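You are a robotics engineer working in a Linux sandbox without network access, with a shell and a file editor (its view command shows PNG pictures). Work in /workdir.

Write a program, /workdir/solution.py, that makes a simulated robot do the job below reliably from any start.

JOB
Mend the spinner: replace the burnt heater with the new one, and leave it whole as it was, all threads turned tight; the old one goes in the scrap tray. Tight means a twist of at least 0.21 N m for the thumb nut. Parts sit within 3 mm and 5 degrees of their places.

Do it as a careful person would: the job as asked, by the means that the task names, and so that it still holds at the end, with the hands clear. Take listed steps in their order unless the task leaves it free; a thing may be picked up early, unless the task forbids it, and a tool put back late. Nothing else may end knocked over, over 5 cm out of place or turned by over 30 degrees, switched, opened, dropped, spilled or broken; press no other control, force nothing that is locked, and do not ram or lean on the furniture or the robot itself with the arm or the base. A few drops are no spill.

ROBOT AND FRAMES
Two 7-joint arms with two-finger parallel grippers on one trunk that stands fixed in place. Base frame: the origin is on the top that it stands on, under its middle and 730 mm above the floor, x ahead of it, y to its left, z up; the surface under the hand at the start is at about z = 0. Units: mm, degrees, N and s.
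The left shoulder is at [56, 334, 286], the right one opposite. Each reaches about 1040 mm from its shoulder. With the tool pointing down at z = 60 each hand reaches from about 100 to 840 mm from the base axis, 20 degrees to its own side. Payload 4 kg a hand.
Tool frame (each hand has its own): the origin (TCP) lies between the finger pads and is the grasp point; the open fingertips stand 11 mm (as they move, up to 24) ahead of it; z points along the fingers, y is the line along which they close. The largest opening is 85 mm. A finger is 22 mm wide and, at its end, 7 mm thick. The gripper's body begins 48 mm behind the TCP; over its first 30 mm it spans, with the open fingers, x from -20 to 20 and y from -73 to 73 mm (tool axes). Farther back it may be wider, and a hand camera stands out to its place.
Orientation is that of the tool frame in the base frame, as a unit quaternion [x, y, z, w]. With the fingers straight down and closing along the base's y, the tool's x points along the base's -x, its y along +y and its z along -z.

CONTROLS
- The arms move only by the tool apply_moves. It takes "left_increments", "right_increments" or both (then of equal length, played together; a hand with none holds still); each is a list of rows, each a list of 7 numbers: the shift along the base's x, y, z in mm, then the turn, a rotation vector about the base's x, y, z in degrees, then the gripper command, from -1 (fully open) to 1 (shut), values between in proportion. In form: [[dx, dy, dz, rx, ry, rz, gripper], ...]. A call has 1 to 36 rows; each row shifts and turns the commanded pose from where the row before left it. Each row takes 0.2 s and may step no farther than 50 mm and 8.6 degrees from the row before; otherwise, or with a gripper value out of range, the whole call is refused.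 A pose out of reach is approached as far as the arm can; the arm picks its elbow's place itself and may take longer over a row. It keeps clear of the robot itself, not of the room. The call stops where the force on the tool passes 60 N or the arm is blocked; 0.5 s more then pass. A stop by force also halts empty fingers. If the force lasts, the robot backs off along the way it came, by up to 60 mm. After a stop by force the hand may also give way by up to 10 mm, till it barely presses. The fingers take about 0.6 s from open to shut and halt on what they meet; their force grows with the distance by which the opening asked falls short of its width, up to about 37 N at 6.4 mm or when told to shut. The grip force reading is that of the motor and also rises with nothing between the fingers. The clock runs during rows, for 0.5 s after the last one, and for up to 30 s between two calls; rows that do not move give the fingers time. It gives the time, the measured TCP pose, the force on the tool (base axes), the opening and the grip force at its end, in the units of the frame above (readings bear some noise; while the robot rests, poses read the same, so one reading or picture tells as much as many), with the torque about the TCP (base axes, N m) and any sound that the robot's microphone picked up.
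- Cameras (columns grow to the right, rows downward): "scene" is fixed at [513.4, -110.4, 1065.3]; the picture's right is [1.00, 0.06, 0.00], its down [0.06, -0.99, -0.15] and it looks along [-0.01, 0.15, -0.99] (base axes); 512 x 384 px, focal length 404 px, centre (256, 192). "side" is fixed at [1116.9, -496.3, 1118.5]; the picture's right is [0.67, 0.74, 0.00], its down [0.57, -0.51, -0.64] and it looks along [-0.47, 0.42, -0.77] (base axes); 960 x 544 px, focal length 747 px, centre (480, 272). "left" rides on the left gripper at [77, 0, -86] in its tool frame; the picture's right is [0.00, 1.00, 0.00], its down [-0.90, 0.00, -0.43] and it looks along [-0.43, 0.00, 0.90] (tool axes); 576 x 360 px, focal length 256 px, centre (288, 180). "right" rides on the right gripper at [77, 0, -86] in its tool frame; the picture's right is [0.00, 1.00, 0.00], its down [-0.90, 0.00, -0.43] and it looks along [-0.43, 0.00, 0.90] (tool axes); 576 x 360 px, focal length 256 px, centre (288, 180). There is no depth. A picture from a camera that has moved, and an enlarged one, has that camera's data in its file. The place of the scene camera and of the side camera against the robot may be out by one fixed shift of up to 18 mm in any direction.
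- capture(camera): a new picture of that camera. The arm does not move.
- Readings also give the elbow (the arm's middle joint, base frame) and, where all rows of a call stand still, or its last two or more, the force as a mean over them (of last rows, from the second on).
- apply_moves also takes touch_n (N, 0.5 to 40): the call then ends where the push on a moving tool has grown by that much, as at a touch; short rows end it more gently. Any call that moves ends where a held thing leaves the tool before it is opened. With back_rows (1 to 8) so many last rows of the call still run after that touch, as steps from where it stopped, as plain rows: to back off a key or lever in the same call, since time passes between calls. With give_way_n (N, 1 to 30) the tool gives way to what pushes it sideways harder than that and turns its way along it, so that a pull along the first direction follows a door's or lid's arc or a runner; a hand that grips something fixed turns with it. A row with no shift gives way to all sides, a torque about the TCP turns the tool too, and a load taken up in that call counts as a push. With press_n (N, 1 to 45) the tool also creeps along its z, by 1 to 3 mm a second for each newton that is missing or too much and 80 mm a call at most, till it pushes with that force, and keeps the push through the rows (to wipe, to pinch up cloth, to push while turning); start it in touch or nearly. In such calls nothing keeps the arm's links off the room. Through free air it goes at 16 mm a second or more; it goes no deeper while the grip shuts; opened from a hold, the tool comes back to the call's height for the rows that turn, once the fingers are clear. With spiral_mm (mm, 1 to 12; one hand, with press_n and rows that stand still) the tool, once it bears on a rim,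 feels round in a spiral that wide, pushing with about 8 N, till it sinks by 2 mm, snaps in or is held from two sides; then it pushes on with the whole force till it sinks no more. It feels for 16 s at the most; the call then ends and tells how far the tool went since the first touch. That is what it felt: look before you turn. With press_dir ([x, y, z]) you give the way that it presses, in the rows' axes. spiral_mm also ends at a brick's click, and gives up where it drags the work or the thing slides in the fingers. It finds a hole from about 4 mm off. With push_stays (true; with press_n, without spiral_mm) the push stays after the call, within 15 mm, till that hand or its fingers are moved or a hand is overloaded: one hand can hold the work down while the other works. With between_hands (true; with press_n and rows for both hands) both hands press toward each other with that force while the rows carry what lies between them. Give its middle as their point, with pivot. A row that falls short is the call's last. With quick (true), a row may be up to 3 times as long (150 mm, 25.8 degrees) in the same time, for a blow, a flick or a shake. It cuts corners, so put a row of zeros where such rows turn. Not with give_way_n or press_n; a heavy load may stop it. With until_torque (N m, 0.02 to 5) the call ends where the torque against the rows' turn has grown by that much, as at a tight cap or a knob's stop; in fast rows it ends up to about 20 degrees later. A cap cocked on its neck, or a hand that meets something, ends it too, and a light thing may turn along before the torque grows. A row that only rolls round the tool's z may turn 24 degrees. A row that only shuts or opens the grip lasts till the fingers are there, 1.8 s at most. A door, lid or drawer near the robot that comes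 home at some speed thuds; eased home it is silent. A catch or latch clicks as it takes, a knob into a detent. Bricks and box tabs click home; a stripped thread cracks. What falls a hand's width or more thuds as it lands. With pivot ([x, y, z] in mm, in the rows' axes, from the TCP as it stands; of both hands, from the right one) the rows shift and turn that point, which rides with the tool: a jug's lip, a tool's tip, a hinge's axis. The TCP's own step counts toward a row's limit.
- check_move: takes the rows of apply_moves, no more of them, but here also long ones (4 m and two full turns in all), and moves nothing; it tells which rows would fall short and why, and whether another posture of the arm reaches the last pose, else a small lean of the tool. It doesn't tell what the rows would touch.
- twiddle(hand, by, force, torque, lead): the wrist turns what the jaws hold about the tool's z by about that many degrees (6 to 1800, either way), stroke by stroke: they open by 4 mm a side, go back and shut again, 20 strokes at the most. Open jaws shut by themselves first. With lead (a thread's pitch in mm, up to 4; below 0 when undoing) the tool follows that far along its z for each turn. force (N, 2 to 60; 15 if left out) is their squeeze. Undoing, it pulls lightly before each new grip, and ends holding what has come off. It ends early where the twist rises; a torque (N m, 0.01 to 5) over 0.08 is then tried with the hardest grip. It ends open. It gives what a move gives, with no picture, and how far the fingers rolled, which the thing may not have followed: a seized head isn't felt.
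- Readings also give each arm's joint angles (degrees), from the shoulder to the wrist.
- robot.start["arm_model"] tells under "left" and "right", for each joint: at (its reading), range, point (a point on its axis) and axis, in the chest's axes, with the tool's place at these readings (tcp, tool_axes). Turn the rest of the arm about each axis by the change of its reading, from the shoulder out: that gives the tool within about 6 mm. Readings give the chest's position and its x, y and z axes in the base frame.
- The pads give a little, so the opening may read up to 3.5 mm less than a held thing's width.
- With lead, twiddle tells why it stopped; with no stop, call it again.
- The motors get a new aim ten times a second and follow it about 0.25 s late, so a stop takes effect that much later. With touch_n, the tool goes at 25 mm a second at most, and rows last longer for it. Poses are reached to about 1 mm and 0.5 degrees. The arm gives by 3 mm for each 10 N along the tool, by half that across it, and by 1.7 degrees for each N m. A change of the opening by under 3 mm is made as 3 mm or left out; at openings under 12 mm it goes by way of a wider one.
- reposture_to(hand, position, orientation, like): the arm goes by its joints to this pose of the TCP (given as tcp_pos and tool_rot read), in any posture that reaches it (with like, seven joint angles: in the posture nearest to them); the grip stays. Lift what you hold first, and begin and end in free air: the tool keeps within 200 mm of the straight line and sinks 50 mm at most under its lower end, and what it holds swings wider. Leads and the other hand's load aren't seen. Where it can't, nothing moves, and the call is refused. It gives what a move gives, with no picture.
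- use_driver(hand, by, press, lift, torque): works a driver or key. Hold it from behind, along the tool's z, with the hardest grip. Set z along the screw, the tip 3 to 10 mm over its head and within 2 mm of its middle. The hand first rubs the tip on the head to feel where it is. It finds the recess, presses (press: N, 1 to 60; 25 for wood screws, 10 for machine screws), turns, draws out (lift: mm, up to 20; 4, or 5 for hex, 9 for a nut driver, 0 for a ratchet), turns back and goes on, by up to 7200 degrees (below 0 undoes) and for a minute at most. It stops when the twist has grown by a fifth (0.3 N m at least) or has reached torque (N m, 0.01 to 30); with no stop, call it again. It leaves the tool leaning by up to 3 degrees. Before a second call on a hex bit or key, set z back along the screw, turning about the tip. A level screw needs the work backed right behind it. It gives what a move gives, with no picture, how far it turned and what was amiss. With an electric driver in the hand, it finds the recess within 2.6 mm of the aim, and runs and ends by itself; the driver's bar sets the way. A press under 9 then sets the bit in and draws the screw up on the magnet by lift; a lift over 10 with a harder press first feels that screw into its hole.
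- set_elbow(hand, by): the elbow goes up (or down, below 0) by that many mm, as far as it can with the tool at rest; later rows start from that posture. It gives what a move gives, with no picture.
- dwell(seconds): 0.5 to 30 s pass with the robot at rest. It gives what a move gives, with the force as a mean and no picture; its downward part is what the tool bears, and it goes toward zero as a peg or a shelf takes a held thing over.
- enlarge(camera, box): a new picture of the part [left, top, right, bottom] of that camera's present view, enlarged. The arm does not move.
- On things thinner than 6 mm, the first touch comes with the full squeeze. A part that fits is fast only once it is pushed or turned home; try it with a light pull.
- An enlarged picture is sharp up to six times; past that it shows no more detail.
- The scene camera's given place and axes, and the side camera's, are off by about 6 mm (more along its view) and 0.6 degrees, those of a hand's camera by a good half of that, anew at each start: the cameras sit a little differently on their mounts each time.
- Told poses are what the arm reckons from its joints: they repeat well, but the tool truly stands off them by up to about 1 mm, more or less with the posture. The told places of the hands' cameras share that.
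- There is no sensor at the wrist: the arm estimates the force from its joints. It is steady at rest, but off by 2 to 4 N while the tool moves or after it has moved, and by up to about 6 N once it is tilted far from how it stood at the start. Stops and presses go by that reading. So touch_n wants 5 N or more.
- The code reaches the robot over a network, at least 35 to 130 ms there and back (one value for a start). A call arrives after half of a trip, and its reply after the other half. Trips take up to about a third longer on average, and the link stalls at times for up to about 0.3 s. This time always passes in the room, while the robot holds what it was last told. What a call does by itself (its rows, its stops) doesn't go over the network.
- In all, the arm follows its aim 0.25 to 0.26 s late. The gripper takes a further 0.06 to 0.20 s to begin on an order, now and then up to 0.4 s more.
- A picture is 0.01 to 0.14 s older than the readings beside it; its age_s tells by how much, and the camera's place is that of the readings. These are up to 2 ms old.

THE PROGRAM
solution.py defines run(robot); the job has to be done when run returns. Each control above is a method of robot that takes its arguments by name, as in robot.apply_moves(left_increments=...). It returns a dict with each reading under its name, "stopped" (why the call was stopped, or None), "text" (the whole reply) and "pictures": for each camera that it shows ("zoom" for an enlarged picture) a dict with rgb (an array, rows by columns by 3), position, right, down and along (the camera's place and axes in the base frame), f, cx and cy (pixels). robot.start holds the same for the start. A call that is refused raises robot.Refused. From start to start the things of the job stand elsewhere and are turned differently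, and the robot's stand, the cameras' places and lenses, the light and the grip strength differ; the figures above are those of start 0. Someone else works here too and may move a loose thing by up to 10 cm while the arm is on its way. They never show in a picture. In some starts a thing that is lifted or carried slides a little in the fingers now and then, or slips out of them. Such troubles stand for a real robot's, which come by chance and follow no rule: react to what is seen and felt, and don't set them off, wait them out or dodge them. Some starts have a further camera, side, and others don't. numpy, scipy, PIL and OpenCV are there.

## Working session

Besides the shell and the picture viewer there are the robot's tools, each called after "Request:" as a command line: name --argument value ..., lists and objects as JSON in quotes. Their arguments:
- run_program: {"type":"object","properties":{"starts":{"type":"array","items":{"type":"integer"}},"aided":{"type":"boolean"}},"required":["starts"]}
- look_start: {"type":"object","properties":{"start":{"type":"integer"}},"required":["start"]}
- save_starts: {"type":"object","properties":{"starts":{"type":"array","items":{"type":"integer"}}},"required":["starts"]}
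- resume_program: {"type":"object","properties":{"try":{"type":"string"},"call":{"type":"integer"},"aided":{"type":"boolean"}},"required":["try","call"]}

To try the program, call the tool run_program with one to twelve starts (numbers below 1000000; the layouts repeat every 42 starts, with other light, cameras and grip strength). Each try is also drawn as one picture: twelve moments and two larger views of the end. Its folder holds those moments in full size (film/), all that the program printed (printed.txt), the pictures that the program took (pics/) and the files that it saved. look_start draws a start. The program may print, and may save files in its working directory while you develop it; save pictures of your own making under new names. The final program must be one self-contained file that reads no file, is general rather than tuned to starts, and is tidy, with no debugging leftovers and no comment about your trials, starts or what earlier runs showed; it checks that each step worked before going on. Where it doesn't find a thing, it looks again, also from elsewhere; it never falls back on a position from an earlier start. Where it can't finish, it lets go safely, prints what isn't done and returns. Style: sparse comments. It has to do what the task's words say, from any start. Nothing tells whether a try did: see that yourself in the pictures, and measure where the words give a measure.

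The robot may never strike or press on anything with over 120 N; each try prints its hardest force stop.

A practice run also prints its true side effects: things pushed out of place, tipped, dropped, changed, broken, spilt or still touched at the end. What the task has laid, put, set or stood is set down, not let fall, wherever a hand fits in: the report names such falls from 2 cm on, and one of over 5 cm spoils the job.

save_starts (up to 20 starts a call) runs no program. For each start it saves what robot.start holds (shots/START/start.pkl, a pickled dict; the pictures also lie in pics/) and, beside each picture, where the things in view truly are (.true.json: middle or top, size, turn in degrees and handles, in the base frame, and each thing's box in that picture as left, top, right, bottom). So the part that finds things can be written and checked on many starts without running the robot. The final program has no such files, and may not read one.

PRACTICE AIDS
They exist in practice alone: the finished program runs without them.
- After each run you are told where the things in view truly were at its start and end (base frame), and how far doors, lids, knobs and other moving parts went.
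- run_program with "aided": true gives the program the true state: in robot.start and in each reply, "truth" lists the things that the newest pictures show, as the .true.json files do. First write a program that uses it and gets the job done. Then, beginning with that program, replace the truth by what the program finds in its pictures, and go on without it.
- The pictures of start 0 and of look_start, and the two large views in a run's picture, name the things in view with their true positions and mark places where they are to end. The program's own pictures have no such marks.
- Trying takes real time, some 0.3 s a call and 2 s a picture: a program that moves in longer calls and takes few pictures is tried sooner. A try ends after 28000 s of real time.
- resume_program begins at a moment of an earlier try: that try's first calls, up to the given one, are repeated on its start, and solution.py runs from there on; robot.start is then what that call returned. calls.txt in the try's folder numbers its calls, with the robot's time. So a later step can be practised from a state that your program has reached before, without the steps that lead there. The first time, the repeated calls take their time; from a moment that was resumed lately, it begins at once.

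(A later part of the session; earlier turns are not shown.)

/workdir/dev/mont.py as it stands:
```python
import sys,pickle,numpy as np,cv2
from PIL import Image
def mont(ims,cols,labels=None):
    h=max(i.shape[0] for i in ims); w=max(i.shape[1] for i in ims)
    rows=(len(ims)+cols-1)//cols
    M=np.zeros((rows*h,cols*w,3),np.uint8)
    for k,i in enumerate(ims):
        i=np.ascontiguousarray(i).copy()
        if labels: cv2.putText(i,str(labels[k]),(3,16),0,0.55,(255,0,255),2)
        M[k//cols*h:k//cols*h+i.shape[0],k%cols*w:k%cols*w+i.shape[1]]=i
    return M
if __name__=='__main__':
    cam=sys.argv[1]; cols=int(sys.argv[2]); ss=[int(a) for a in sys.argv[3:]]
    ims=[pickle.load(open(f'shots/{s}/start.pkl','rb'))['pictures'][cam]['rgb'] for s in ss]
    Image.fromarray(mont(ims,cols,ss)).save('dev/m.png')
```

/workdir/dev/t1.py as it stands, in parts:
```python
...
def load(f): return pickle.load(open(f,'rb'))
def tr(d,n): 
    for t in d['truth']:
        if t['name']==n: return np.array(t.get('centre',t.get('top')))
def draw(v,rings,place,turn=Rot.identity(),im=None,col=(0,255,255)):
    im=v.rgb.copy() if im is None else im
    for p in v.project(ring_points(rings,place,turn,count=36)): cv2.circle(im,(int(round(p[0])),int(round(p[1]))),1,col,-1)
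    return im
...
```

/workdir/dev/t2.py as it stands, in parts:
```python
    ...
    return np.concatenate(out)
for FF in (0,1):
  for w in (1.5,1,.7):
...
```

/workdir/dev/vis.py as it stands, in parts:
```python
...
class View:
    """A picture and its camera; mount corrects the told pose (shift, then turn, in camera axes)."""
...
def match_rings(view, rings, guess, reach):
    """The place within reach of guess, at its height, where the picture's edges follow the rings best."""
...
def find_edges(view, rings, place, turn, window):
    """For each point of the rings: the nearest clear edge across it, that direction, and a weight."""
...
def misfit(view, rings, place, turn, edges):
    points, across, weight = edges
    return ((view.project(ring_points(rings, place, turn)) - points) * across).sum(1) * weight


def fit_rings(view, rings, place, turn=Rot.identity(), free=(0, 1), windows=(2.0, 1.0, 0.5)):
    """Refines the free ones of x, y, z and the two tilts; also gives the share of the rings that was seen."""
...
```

```bash
cd /workdir; sed -i 's/^for FF in (0,1):/for FF in (0,):/' dev/t2.py; python3 dev/t2.py | head -6; cat > dev/t3.py <<'EOF'
from t1 import *
cal=load('dev/cal0.pkl')
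I=Rot.identity()
def geofit(tags,geo,freexy,name,dz=0,starts=(1,4,8)):
    geo=np.array(geo,float); ims=[]
    for s in starts:
        for tag in tags:
            for f in sorted(glob.glob(f'runs/012_start{s}/*_{tag}.pkl')):
                d=load(f); v=View(d['pic'],*cal[s][:2]); M=np.r_[cal[s][2],0]
                if freexy:
                    M=tr(d,name)*[1,1,0]; M,_=match_rings(v,geo,M,5); M,_,_=fit_rings(v,geo,M)
                x=np.r_[geo.ravel(),M[:2]]
                for w in (1.2,.7,.4):
                    g=x[:-2].reshape(-1,2); P=np.r_[x[-2:],0]; e=find_edges(v,g,P,I,w)
                    x=least_squares(lambda x:np.r_[misfit(v,x[:-2].reshape(-1,2),np.r_[x[-2:],0],I,e),(x[-2:]-M[:2])*(100 if not freexy else .01),100*(x[1]-geo[0,1])*freexy],x,loss='cauchy',f_scale=.2).x
                g=x[:-2].reshape(-1,2); P=np.r_[x[-2:],0]
                print(f[9:],g.ravel(),fit_rings(v,g,P,windows=(.4,))[2])
                if s==starts[0] and len(ims)<2: ims.append(draw(v,g,P))
    return ims
ims=[]
ims+=geofit(['lidon'],[(3.65,105),(16,105),(29,87.8),(1.9,115)],0,'')[:1]
ims+=geofit(['lidbowl'],[(3.65,75),(16,75),(29,57.8)],1,'spinner lid')[:1]
ims+=geofit(['nutbowl'],[(3.27,66),(13.13,66)],1,'thumb nut')[:1]
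ims+=geofit(['oldon'],[(28,84),(24,84),(1.9,115)],0,'')
ims+=geofit(['newon'],[(28,84),(24,84),(1.9,115)],0,'')
ims+=geofit(['new'],[(28,30),(24,30),(24,4),(28,4)],1,'new heater')
ims+=geofit(['empty'],[(22,63),(24,58),(30,58),(1.9,115)],0,'')
ims+=geofit(['scrapdone'],[(28,30),(24,30)],1,'burnt heater')
cv2.imwrite('dev/m.png',mont(ims,3)[...,::-1])
EOF
python3 dev/t3.py
```

```text
[[119.43 131.    13.13   3.27  28.97]
 [ 57.95  88.26 122.   122.    87.76]]
[[  -1.81   -0.17   -2.77    0.18   -0.08    0.09  443.18    4.95]
 [  -0.38   -0.55   -3.58   -0.77   -0.14   -0.28  267.45 -135.86]
 [   2.06   -6.06   -0.45    0.28    0.02    0.24  438.06    7.05]
 [  -3.56    1.54   -4.45   -0.16   -0.32    0.05  197.65 -154.99]]
start1/017_lidon.pkl [  3.33 105.75  15.88 105.49  28.85  88.51   2.36 115.3 ] [0.75 0.9  1.   0.69]
start1/038_lidon.pkl [  3.32 105.58  16.01 105.87  28.88  88.89   2.45 114.77] [0.65 0.72 0.88 0.89]
start4/016_lidon.pkl [  3.23 105.28  15.97 105.07  28.96  87.98   2.11 115.48] [0.79 0.82 0.99 0.83]
start4/037_lidon.pkl [  3.86 105.62  16.04 104.12  30.07  87.29   2.33 114.48] [0.51 0.4  0.49 0.86]
start8/015_lidon.pkl [  3.32 105.6   16.11 105.47  29.05  87.99   1.99 115.71] [0.61 0.69 0.97 1.  ]
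start8/036_lidon.pkl [  3.16 105.63  16.39 104.35  29.44  87.06   2.08 115.96] [0.71 0.68 0.62 0.9 ]
start1/020_lidbowl.pkl [ 3.55 75.   16.01 75.03 28.94 57.95] [1.   0.99 1.  ]
start1/035_lidbowl.pkl [ 3.56 75.   15.99 75.02 28.94 57.98] [1.   0.94 1.  ]
start4/019_lidbowl.pkl [ 3.51 75.   16.02 75.01 28.93 57.95] [1.   0.92 1.  ]
start4/034_lidbowl.pkl [ 3.53 75.   16.02 74.96 28.96 57.91] [1.   0.82 0.99]
start8/018_lidbowl.pkl [ 3.6  75.   16.03 75.   29.   57.96] [1.   0.99 1.  ]
start8/033_lidbowl.pkl [ 3.6  75.   16.01 74.99 28.99 57.96] [1.   0.9  0.99]
start1/016_nutbowl.pkl [ 3.32 66.   13.19 66.42] [1.   0.83]
start1/039_nutbowl.pkl [ 3.3  66.   13.1  66.25] [1.   0.69]
start4/015_nutbowl.pkl [ 3.26 66.   13.18 66.41] [1.   0.85]
start4/038_nutbowl.pkl [ 3.25 66.   13.13 66.28] [1.   0.83]
start8/014_nutbowl.pkl [ 3.33 66.   13.19 66.36] [1.   0.86]
start8/037_nutbowl.pkl [ 3.32 66.   13.89 64.75] [1.   0.83]
start1/021_oldon.pkl [ 28.59  83.35  23.81  83.92   2.33 115.08] [0.51 0.44 0.76]
start4/020_oldon.pkl [ 28.69  83.35  23.84  84.11   2.31 115.33] [0.47 0.46 0.79]
start8/019_oldon.pkl [ 27.97  84.18  23.49  83.23   2.04 115.79] [0.9  0.74 0.92]
start1/034_newon.pkl [ 27.94  84.6   23.83  82.63   2.18 114.86] [0.83 0.71 0.75]
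start4/033_newon.pkl [ 28.53  84.13  23.71  83.75   2.02 115.35] [0.6  0.72 0.9 ]
start8/032_newon.pkl [ 28.61  80.33  24.27  81.4    2.08 114.34] [0.94 0.47 0.88]
start1/030_new.pkl [28.09 30.   23.88 28.04 23.54  4.73 28.42  6.14] [1.   0.71 0.69 0.46]
start4/029_new.pkl [28.05 30.   23.36 28.92 23.43  4.86 28.46  6.51] [1.   1.   0.74 0.49]
start8/028_new.pkl [28.11 30.   23.92 28.14 23.69  4.57 28.56  6.73] [1.   0.75 0.71 0.5 ]
start1/028_empty.pkl [ 22.31  61.89  23.58  58.32  29.32  57.38   1.87 115.97] [0.56 0.33 0.61 1.  ]
start4/027_empty.pkl [ 22.75  62.37  23.22  60.8   29.03  57.26   2.21 115.38] [0.94 0.71 0.94 0.67]
start8/026_empty.pkl [ 22.73  62.55  22.95  59.36  29.01  57.59   1.97 115.06] [0.86 0.72 0.92 1.  ]
start1/026_scrapdone.pkl [27.89 30.   23.35 29.83] [0.99 0.83]
start4/025_scrapdone.pkl [27.97 30.   23.3  30.04] [0.94 0.79]
start8/024_scrapdone.pkl [27.88 30.   24.42 30.71] [1.   0.68]
```

View /workdir/dev/m.png

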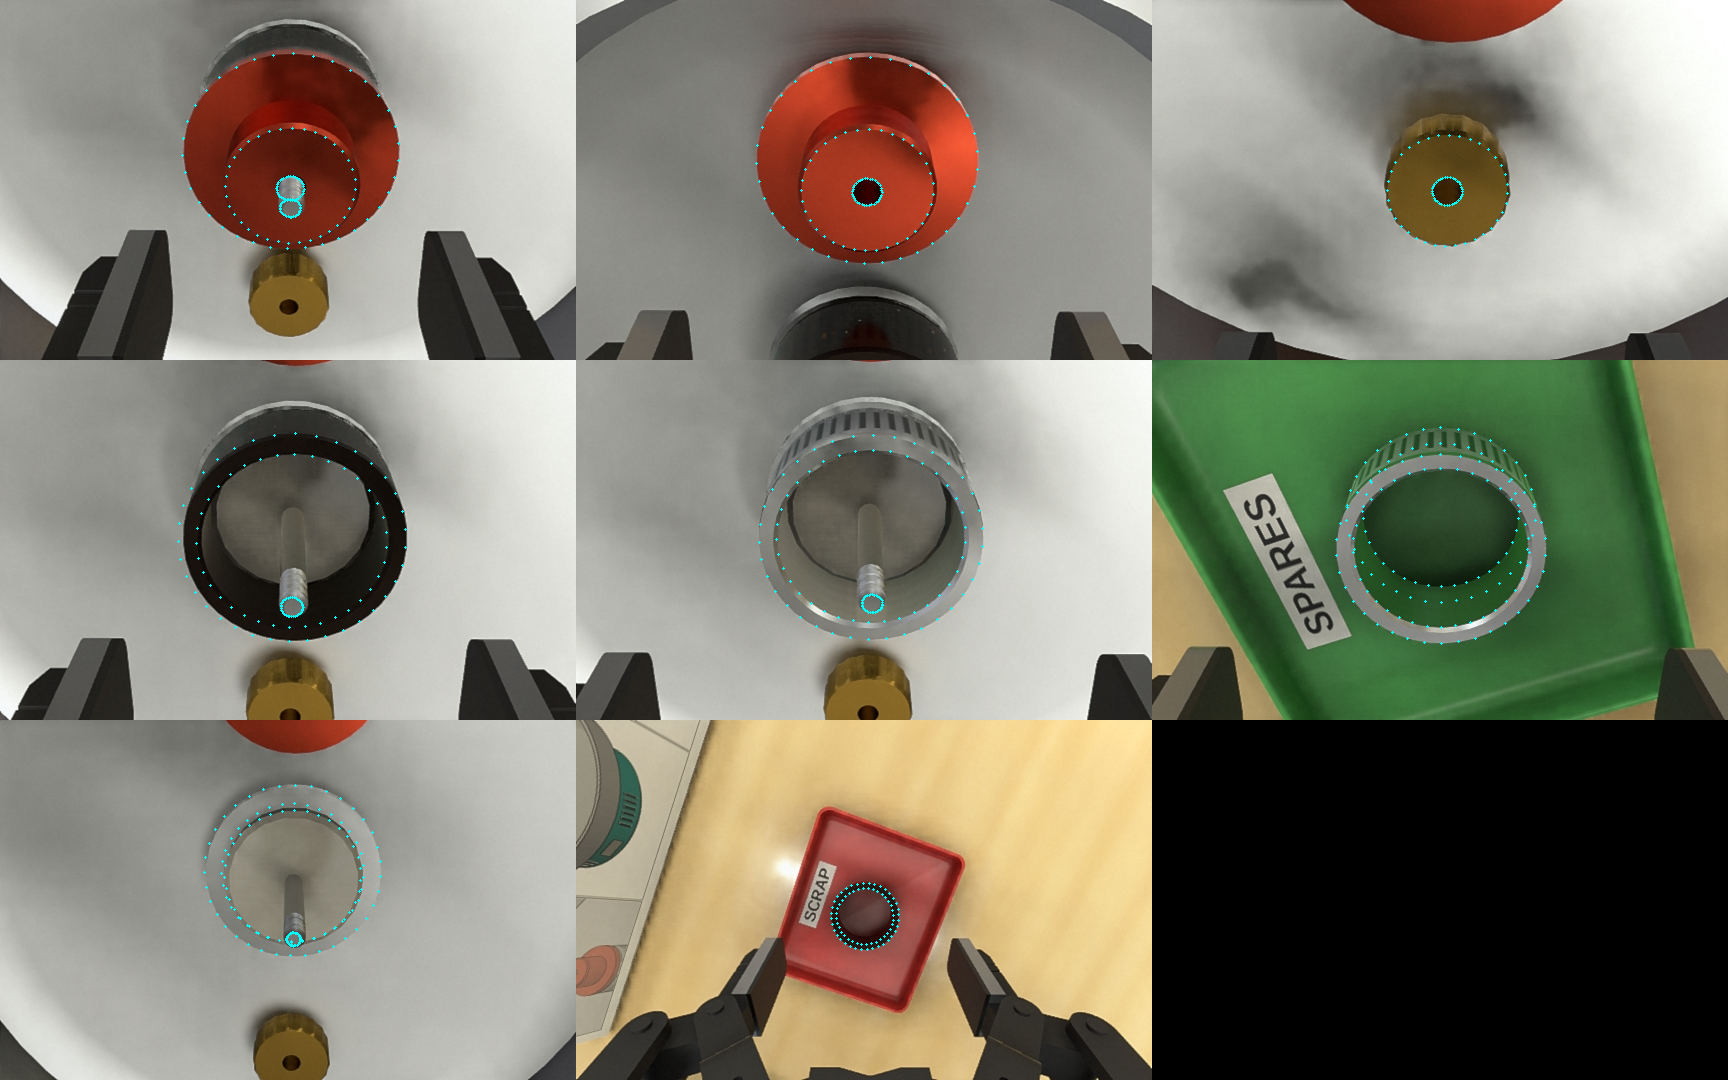

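```bash
cd /workdir; cat >> dev/vis.py <<'EOF'


def find_tray(view, hue, guess, reach):
    """The middle of the tray of that hue near guess, and how much of its outline was seen (0 to 1)."""
    step = max(reach / 250, 1.5)
    n = int(reach / step)
    plan, inside = view.plan(view.rgb, np.r_[guess[:2], TRAY_RIM], n, step)
    h, s, v = cv2.cvtColor(plan, cv2.COLOR_RGB2HSV).astype(int).transpose(2, 0, 1)
    mask = (abs((2 * h - hue[0] + 180) % 360 - 180) < hue[1]) & (s > 70) & (v > 35) & inside
    mask = cv2.morphologyEx(mask.astype(np.uint8), cv2.MORPH_CLOSE, np.ones((3, 3)))
    best = None, 0.0
    for outline in cv2.findContours(mask, cv2.RETR_EXTERNAL, cv2.CHAIN_APPROX_SIMPLE)[0]:
        (j, i), sides, _ = cv2.minAreaRect(outline)
        sides = np.sort(sides) * step
        filled = cv2.contourArea(cv2.convexHull(outline)) * step ** 2 / max(sides.prod(), 1)
        score = filled * np.minimum(sides / TRAY_SIZE, TRAY_SIZE / np.maximum(sides, 1)).prod()
        if score > best[1]:
            best = np.r_[guess[:2] + (np.array([i, j]) - n) * step, TRAY_FLOOR], score
    return best
TRAY_RIM,TRAY_FLOOR,TRAY_SIZE=20.0,4.0,np.array([130.0,150.0])
RED,GREEN=(358,14),(125,30)
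EOF
cat > dev/t4.py <<'EOF'
from t1 import *
import json
BOWL=[(119.4,58),(131,88.2)]
L=[];R=[];out=[]
for s in range(60):
    st=load(f'shots/{s}/start.pkl'); T={}
    for f in glob.glob(f'shots/{s}/pics/*.true.json'):
        for t in json.load(open(f))['things']: T[t['name']]=np.array(t.get('centre',t.get('top')))
    L.append(st['left_tcp_pos']); R.append(st['right_tcp_pos'])
    M,S,N=T['hire floss maker'],T['scrap tray'],T['new heater']; row=f'{s:2d} '
    for c in ('scene','side','left','right'):
        v=View(st['pictures'][c]); g=np.array([450.,-50,0])
        p,sc=match_rings(v,BOWL,g,550); a,sa=find_tray(v,RED,g,600); b,sb=find_tray(v,GREEN,g,600)
        e=lambda p,q: 999 if p is None else np.linalg.norm(p[:2]-q[:2])
        row+='| %.2f %3.0f  %.2f %3.0f  %.2f %3.0f '%(sc,e(p,M),sa,e(a,S),sb,e(b,N))
    d=lambda a,b: np.linalg.norm(T[a][:2]-T[b][:2]) if a in T and b in T else -1
    print(row,'bag %.0f jar %.0f'%(d('new heater','kraft party bag'),d('new heater','favour jar')))
print(np.min(L,0),np.max(L,0),np.min(R,0),np.max(R,0))
EOF
time python3 dev/t4.py
```

```text
 0 | 0.81   7  0.94  10  0.95   6 | 0.90   6  0.96  10  0.91   8 | 0.66   6  0.33  51  0.00 999 | 0.83   4  0.79   5  0.10  72  bag 234 jar 332
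 1 | 0.85  11  0.94  14  0.18  43 | 0.70  23  0.93  20  0.82  22 | 0.91   5  0.82   4  0.01 634 | 0.84   2  0.90  10  0.16  66  bag 270 jar 348
 2 | 0.69   9  0.94  10  0.87   6 | 0.85   5  0.94   5  0.93  11 | 0.85   6  0.59  29  0.00 550 | 0.83   5  0.61  10  0.02 603  bag 220 jar 291
 3 | 0.77  15  0.94  19  0.95  16 | 0.91   9  0.95   8  0.90  16 | 0.74   7  0.92  14  0.35  55 | 0.95   1  0.18 316  0.00 999  bag 229 jar 319
 4 | 0.87   4  0.97   5  0.96   6 | 0.34  38  0.85  29  0.66  43 | 0.27 623  0.02 793  0.00 999 | 0.43   9  0.97   8  0.00 999  bag 279 jar 376
 5 | 0.77   8  0.91  15  0.92   6 | 0.70  29  0.95  23  0.89  40 | 0.23 507  0.92  13  0.01 568 | 0.41   7  0.95   2  0.11 575  bag 249 jar 352
 6 | 0.73  18  0.91  15  0.87  24 | 0.82  12  0.91  12  0.82  22 | 0.79   4  0.87   8  0.54  23 | 0.79   1  0.87   5  0.25  64  bag 221 jar 302
 7 | 0.80  10  0.94   5  0.62   3 | 0.83   8  0.94   9  0.83  17 | 0.52   5  0.95   4  0.03 622 | 0.39   7  0.91   3  0.09 627  bag 255 jar 359
 8 | 0.53  10  0.96  10  0.98   8 | 0.78  21  0.94  17  0.84  30 | 0.84   3  0.84  19  0.00 999 | 0.93   6  0.64   5  0.00 999  bag 181 jar 296
 9 | 0.66   8  0.96  13  0.43  39 | 0.76  22  0.92  26  0.86  16 | 0.80  10  0.92  15  0.02 473 | 0.86   3  0.46  31  0.02 529  bag 192 jar 296
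10 | 0.88   6  0.91   6  0.93   8 | 0.77  15  0.76  19  0.81  15 | 0.45   3  0.96   5  0.01 541 | 0.41   3  0.96   2  0.02 579  bag 283 jar 381
11 | 0.67  12  0.93  16  0.93  14 | 0.69  27  0.93  24  0.81  42 | 0.26 485  0.95   2  0.02 996 | 0.37   3  0.94   1  0.03 570  bag 280 jar 367
12 | 0.75  14  0.92   8  0.86  17 | 0.84   5  0.97   5  0.90  12 | 0.90   5  0.95   6  0.01 598 | 0.60   7  0.29  40  0.03 629  bag 179 jar 298
13 | 0.68   7  0.92  11  0.94   2 | 0.82  14  0.92  17  0.79  23 | 0.78   8  0.92  13  0.04 552 | 0.66   4  0.80   5  0.06 565  bag 287 jar 367
14 | 0.54  27  0.94  30  0.78  34 | 0.84  16  0.81  24  0.92  11 | 0.68   8  0.55  17  0.00 535 | 0.87   6  0.30  54  0.01 582  bag 267 jar 348
15 | 0.61  17  0.81  24  0.93  14 | 0.90  10  0.95  13  0.73   5 | 0.72   7  0.60   6  0.00 999 | 0.64   0  0.50  27  0.00 999  bag 189 jar 290
16 | 0.87  15  0.70  21  0.94  11 | 0.61  29  0.95  22  0.87  46 | 0.35   6  0.95   7  0.03 1038 | 0.75   3  0.97   4  0.14  58  bag 249 jar 358
17 | 0.71  13  0.92   8  0.94  20 | 0.76  34  0.92  33  0.83  47 | 0.38   6  0.90  11  0.01 526 | 0.87   1  0.37  38  0.03 607  bag 185 jar 291
18 | 0.89  15  0.95  19  0.94  11 | 0.70   4  0.87   2  0.73  10 | 0.42   1  0.35  47  0.26  53 | 0.60   1  0.91   8  0.10  81  bag 304 jar 397
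19 | 0.91  15  0.93  17  0.93  14 | 0.80  18  0.92  15  0.89  18 | 0.87   2  0.89   6  0.33  56 | 0.82  11  0.34  59  0.00 682  bag 264 jar 351
20 | 0.74  14  0.95  10  0.96  17 | 0.71  16  0.88  15  0.77  30 | 0.89   2  0.92   1  0.20  65 | 0.90   3  0.59  20  0.00 571  bag 231 jar 324
21 | 0.83   6  0.95   5  0.89  12 | 0.85  11  0.95  10  0.89  22 | 0.91   6  0.87   6  0.00 999 | 0.84   3  0.83   4  0.05  76  bag 206 jar 320
22 | 0.90   5  0.94   4  0.93   9 | 0.66  34  0.57  48  0.73  29 | 0.20 667  0.01 841  0.00 648 | 0.23 736  0.31  54  0.09 375  bag 286 jar 387
23 | 0.85  16  0.88  18  0.90  11 | 0.85  10  0.93   9  0.85  22 | 0.87   2  0.91   5  0.04 333 | 0.86   3  0.67   7  0.00 656  bag 251 jar 339
24 | 0.76   7  0.94  12  0.42  24 | 0.81  14  0.94  14  0.76  20 | 0.85   6  0.92  11  0.23  61 | 0.88   5  0.77  10  0.17  61  bag 277 jar 356
25 | 0.57  11  0.95   9  0.30  23 | 0.88   9  0.96   9  0.89  15 | 0.86   8  0.86   5  0.00 555 | 0.81   3  0.64   6  0.39  50  bag 290 jar 363
26 | 0.84   8  0.91   8  0.92  14 | 0.90  15  0.95  15  0.95  18 | 0.59   3  0.26  61  0.00 460 | 0.84   7  0.83   4  0.41  41  bag 184 jar 268
27 | 0.53  12  0.25  29  0.93  19 | 0.65  27  0.86  46  0.92  15 | 0.36   3  0.95   3  0.02 1061 | 0.29 276  0.95   7  0.04 416  bag 199 jar 316
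28 | 0.79  12  0.93   8  0.94  15 | 0.82  19  0.91  18  0.85  34 | 0.86   1  0.83   8  0.00 483 | 0.89   1  0.86   6  0.07 341  bag 201 jar 317
29 | 0.86   7  0.94   7  0.89  11 | 0.73  17  0.92  26  0.93   7 | 0.66   1  0.90   3  0.02 319 | 0.77   9  0.94   9  0.04 519  bag 259 jar 330
30 | 0.91  14  0.91  16  0.87  11 | 0.88   4  0.95   8  0.97   5 | 0.75   4  0.86  11  0.51  15 | 0.87   1  0.23  61  0.04  75  bag 293 jar 353
31 | 0.74  20  0.93  19  0.92  26 | 0.88  13  0.94  10  0.90   9 | 0.78   4  0.87  13  0.35  46 | 0.93   3  0.73   5  0.03 617  bag 165 jar 278
32 | 0.80   3  0.95   6  0.93   4 | 0.81  14  0.87  20  0.91  11 | 0.29 657  0.96  11  0.00 575 | 0.46   1  0.95   4  0.00 618  bag 272 jar 375
33 | 0.61  11  0.42  53  0.94  11 | 0.84   8  0.87   6  0.75   7 | 0.69   3  0.93   3  0.08 1084 | 0.28 348  0.96   1  0.04 629  bag 280 jar 379
34 | 0.80  10  0.97  10  0.95  13 | 0.80  10  0.91  14  0.86  16 | 0.44   2  0.94   3  0.20  66 | 0.65   8  0.97  10  0.10 461  bag 149 jar 238
35 | 0.76  12  0.90   8  0.90  16 | 0.86  10  0.94  11  0.92  18 | 0.72   7  0.79   6  0.39  54 | 0.85   5  0.68   4  0.13 732  bag 304 jar 374
36 | 0.32  10  0.93  11  0.95  15 | 0.62   3  0.34  48  0.57  21 | 0.49   2  0.92   2  0.09 1066 | 0.91   3  0.92   8  0.40  26  bag 245 jar 353
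37 | 0.89  18  0.97  22  0.51  15 | 0.88  17  0.95  15  0.85  23 | 0.85   4  0.93  10  0.03 703 | 0.80   5  0.57  27  0.10 790  bag 311 jar 390
38 | 0.82  12  0.89  21  0.88  14 | 0.77  18  0.86  30  0.83  16 | 0.21 386  0.94   4  0.11 1148 | 0.28 491  0.92   4  0.09 539  bag -1 jar 349
39 | 0.86   2  0.94   1  0.45  25 | 0.69  29  0.96  26  0.86  46 | 0.91   8  0.85   8  0.03 558 | 0.83   5  0.91   5  0.11 356  bag 215 jar 326
40 | 0.50   6  0.93   8  0.90  14 | 0.85   8  0.95   5  0.85  16 | 0.66   2  0.27  51  0.00 567 | 0.89   1  0.39  39  0.03 647  bag 204 jar 320
41 | 0.33  77  0.94  11  0.92   5 | 0.72  10  0.74  12  0.68  27 | 0.44   7  0.91   9  0.01 1037 | 0.53   2  0.96   4  0.00 999  bag 259 jar 352
42 | 0.84  11  0.92  15  0.93  10 | 0.76  28  0.96  21  0.87  45 | 0.83   5  0.88  14  0.02 516 | 0.85  11  0.74  18  0.04  71  bag 234 jar 332
43 | 0.51  12  0.95  10  0.49  19 | 0.88   9  0.96  10  0.94   4 | 0.92   2  0.74   8  0.03 634 | 0.90   9  0.38  35  0.01 628  bag 270 jar 348
44 | 0.87   7  0.94   2  0.94  12 | 0.86   7  0.93   9  0.84  11 | 0.79   1  0.92   7  0.04 597 | 0.89   3  0.79   5  0.23  64  bag 220 jar 291
45 | 0.80  19  0.93  17  0.90  20 | 0.76  21  0.97  20  0.84  33 | 0.84   6  0.92  11  0.24  63 | 0.90   1  0.16  56  0.02 603  bag 229 jar 319
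46 | 0.82  24  0.74  20  0.90  34 | 0.82  21  0.94  33  0.74  16 | 0.35   5  0.49  35  0.58  23 | 0.27   6  0.98   8  0.06 453  bag 279 jar 376
47 | 0.59   9  0.87   8  0.97  12 | 0.79  14  0.93  12  0.89  23 | 0.33   4  0.93   6  0.05 580 | 0.41   5  0.94  10  0.01 567  bag 249 jar 352
48 | 0.85   2  0.91   9  0.88   9 | 0.72  20  0.95  15  0.84  28 | 0.77   9  0.90  17  0.55  13 | 0.85   4  0.76   7  0.29  55  bag 221 jar 302
49 | 0.47  34  0.59  26  0.93  36 | 0.83   8  0.95   8  0.87  19 | 0.49   6  0.95  10  0.00 607 | 0.93   5  0.92   5  0.16  63  bag 255 jar 359
50 | 0.89   8  0.92  13  0.89   9 | 0.86   7  0.94   6  0.91  13 | 0.90   1  0.79   5  0.00 500 | 0.82   7  0.87  10  0.06 581  bag 181 jar 296
51 | 0.55  11  0.97  11  0.93  12 | 0.90  14  0.97  11  0.89  20 | 0.72   6  0.81   8  0.00 435 | 0.80   7  0.32  47  0.01 547  bag 192 jar 296
52 | 0.83   3  0.45  27  0.95  10 | 0.78   8  0.83   7  0.76  11 | 0.46   8  0.95  10  0.00 999 | 0.42   3  0.93   2  0.00 999  bag 283 jar 381
53 | 0.89   4  0.95   4  0.95   5 | 0.79  10  0.91  11  0.81  26 | 0.29 494  0.95   3  0.05 537 | 0.40   9  0.96   7  0.06 554  bag 280 jar 367
54 | 0.82  15  0.96  17  0.57  18 | 0.83  21  0.95  17  0.89  29 | 0.94  13  0.88  10  0.00 283 | 0.88   3  0.89   7  0.02 311  bag 179 jar 298
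55 | 0.67  19  0.93  17  0.72  17 | 0.87  17  0.94  25  0.93  12 | 0.80   6  0.91  14  0.09  71 | 0.93   4  0.24  63  0.00 999  bag 287 jar 367
56 | 0.89  19  0.94  22  0.79  23 | 0.85  15  0.91  17  0.88  22 | 0.80   8  0.91   9  0.01 342 | 0.89   2  0.44  21  0.00 999  bag 267 jar 348
57 | 0.80  21  0.92  20  0.91  22 | 0.83  21  0.96  14  0.86  30 | 0.38   9  0.38  52  0.00 459 | 0.62   6  0.71   8  0.01 540  bag 189 jar 290
58 | 0.65   9  0.30  36  0.94   5 | 0.84  12  0.88  20  0.90   9 | 0.24 628  0.95   1  0.11 1072 | 0.76   1  0.96   4  0.17  56  bag 249 jar 358
59 | 0.88  13  0.91  11  0.93  19 | 0.75  16  0.97  12  0.86  29 | 0.77   5  0.91   9  0.29  53 | 0.83   5  0.63  12  0.31  57  bag 185 jar 291
[326.2 -78.3 298.4] [543.1 288.2 408.2] [ 318.6 -615.2  304.5] [491.1 -76.4 408.5]
real	0m48.124s
user	0m43.153s
sys	0m7.647s
```

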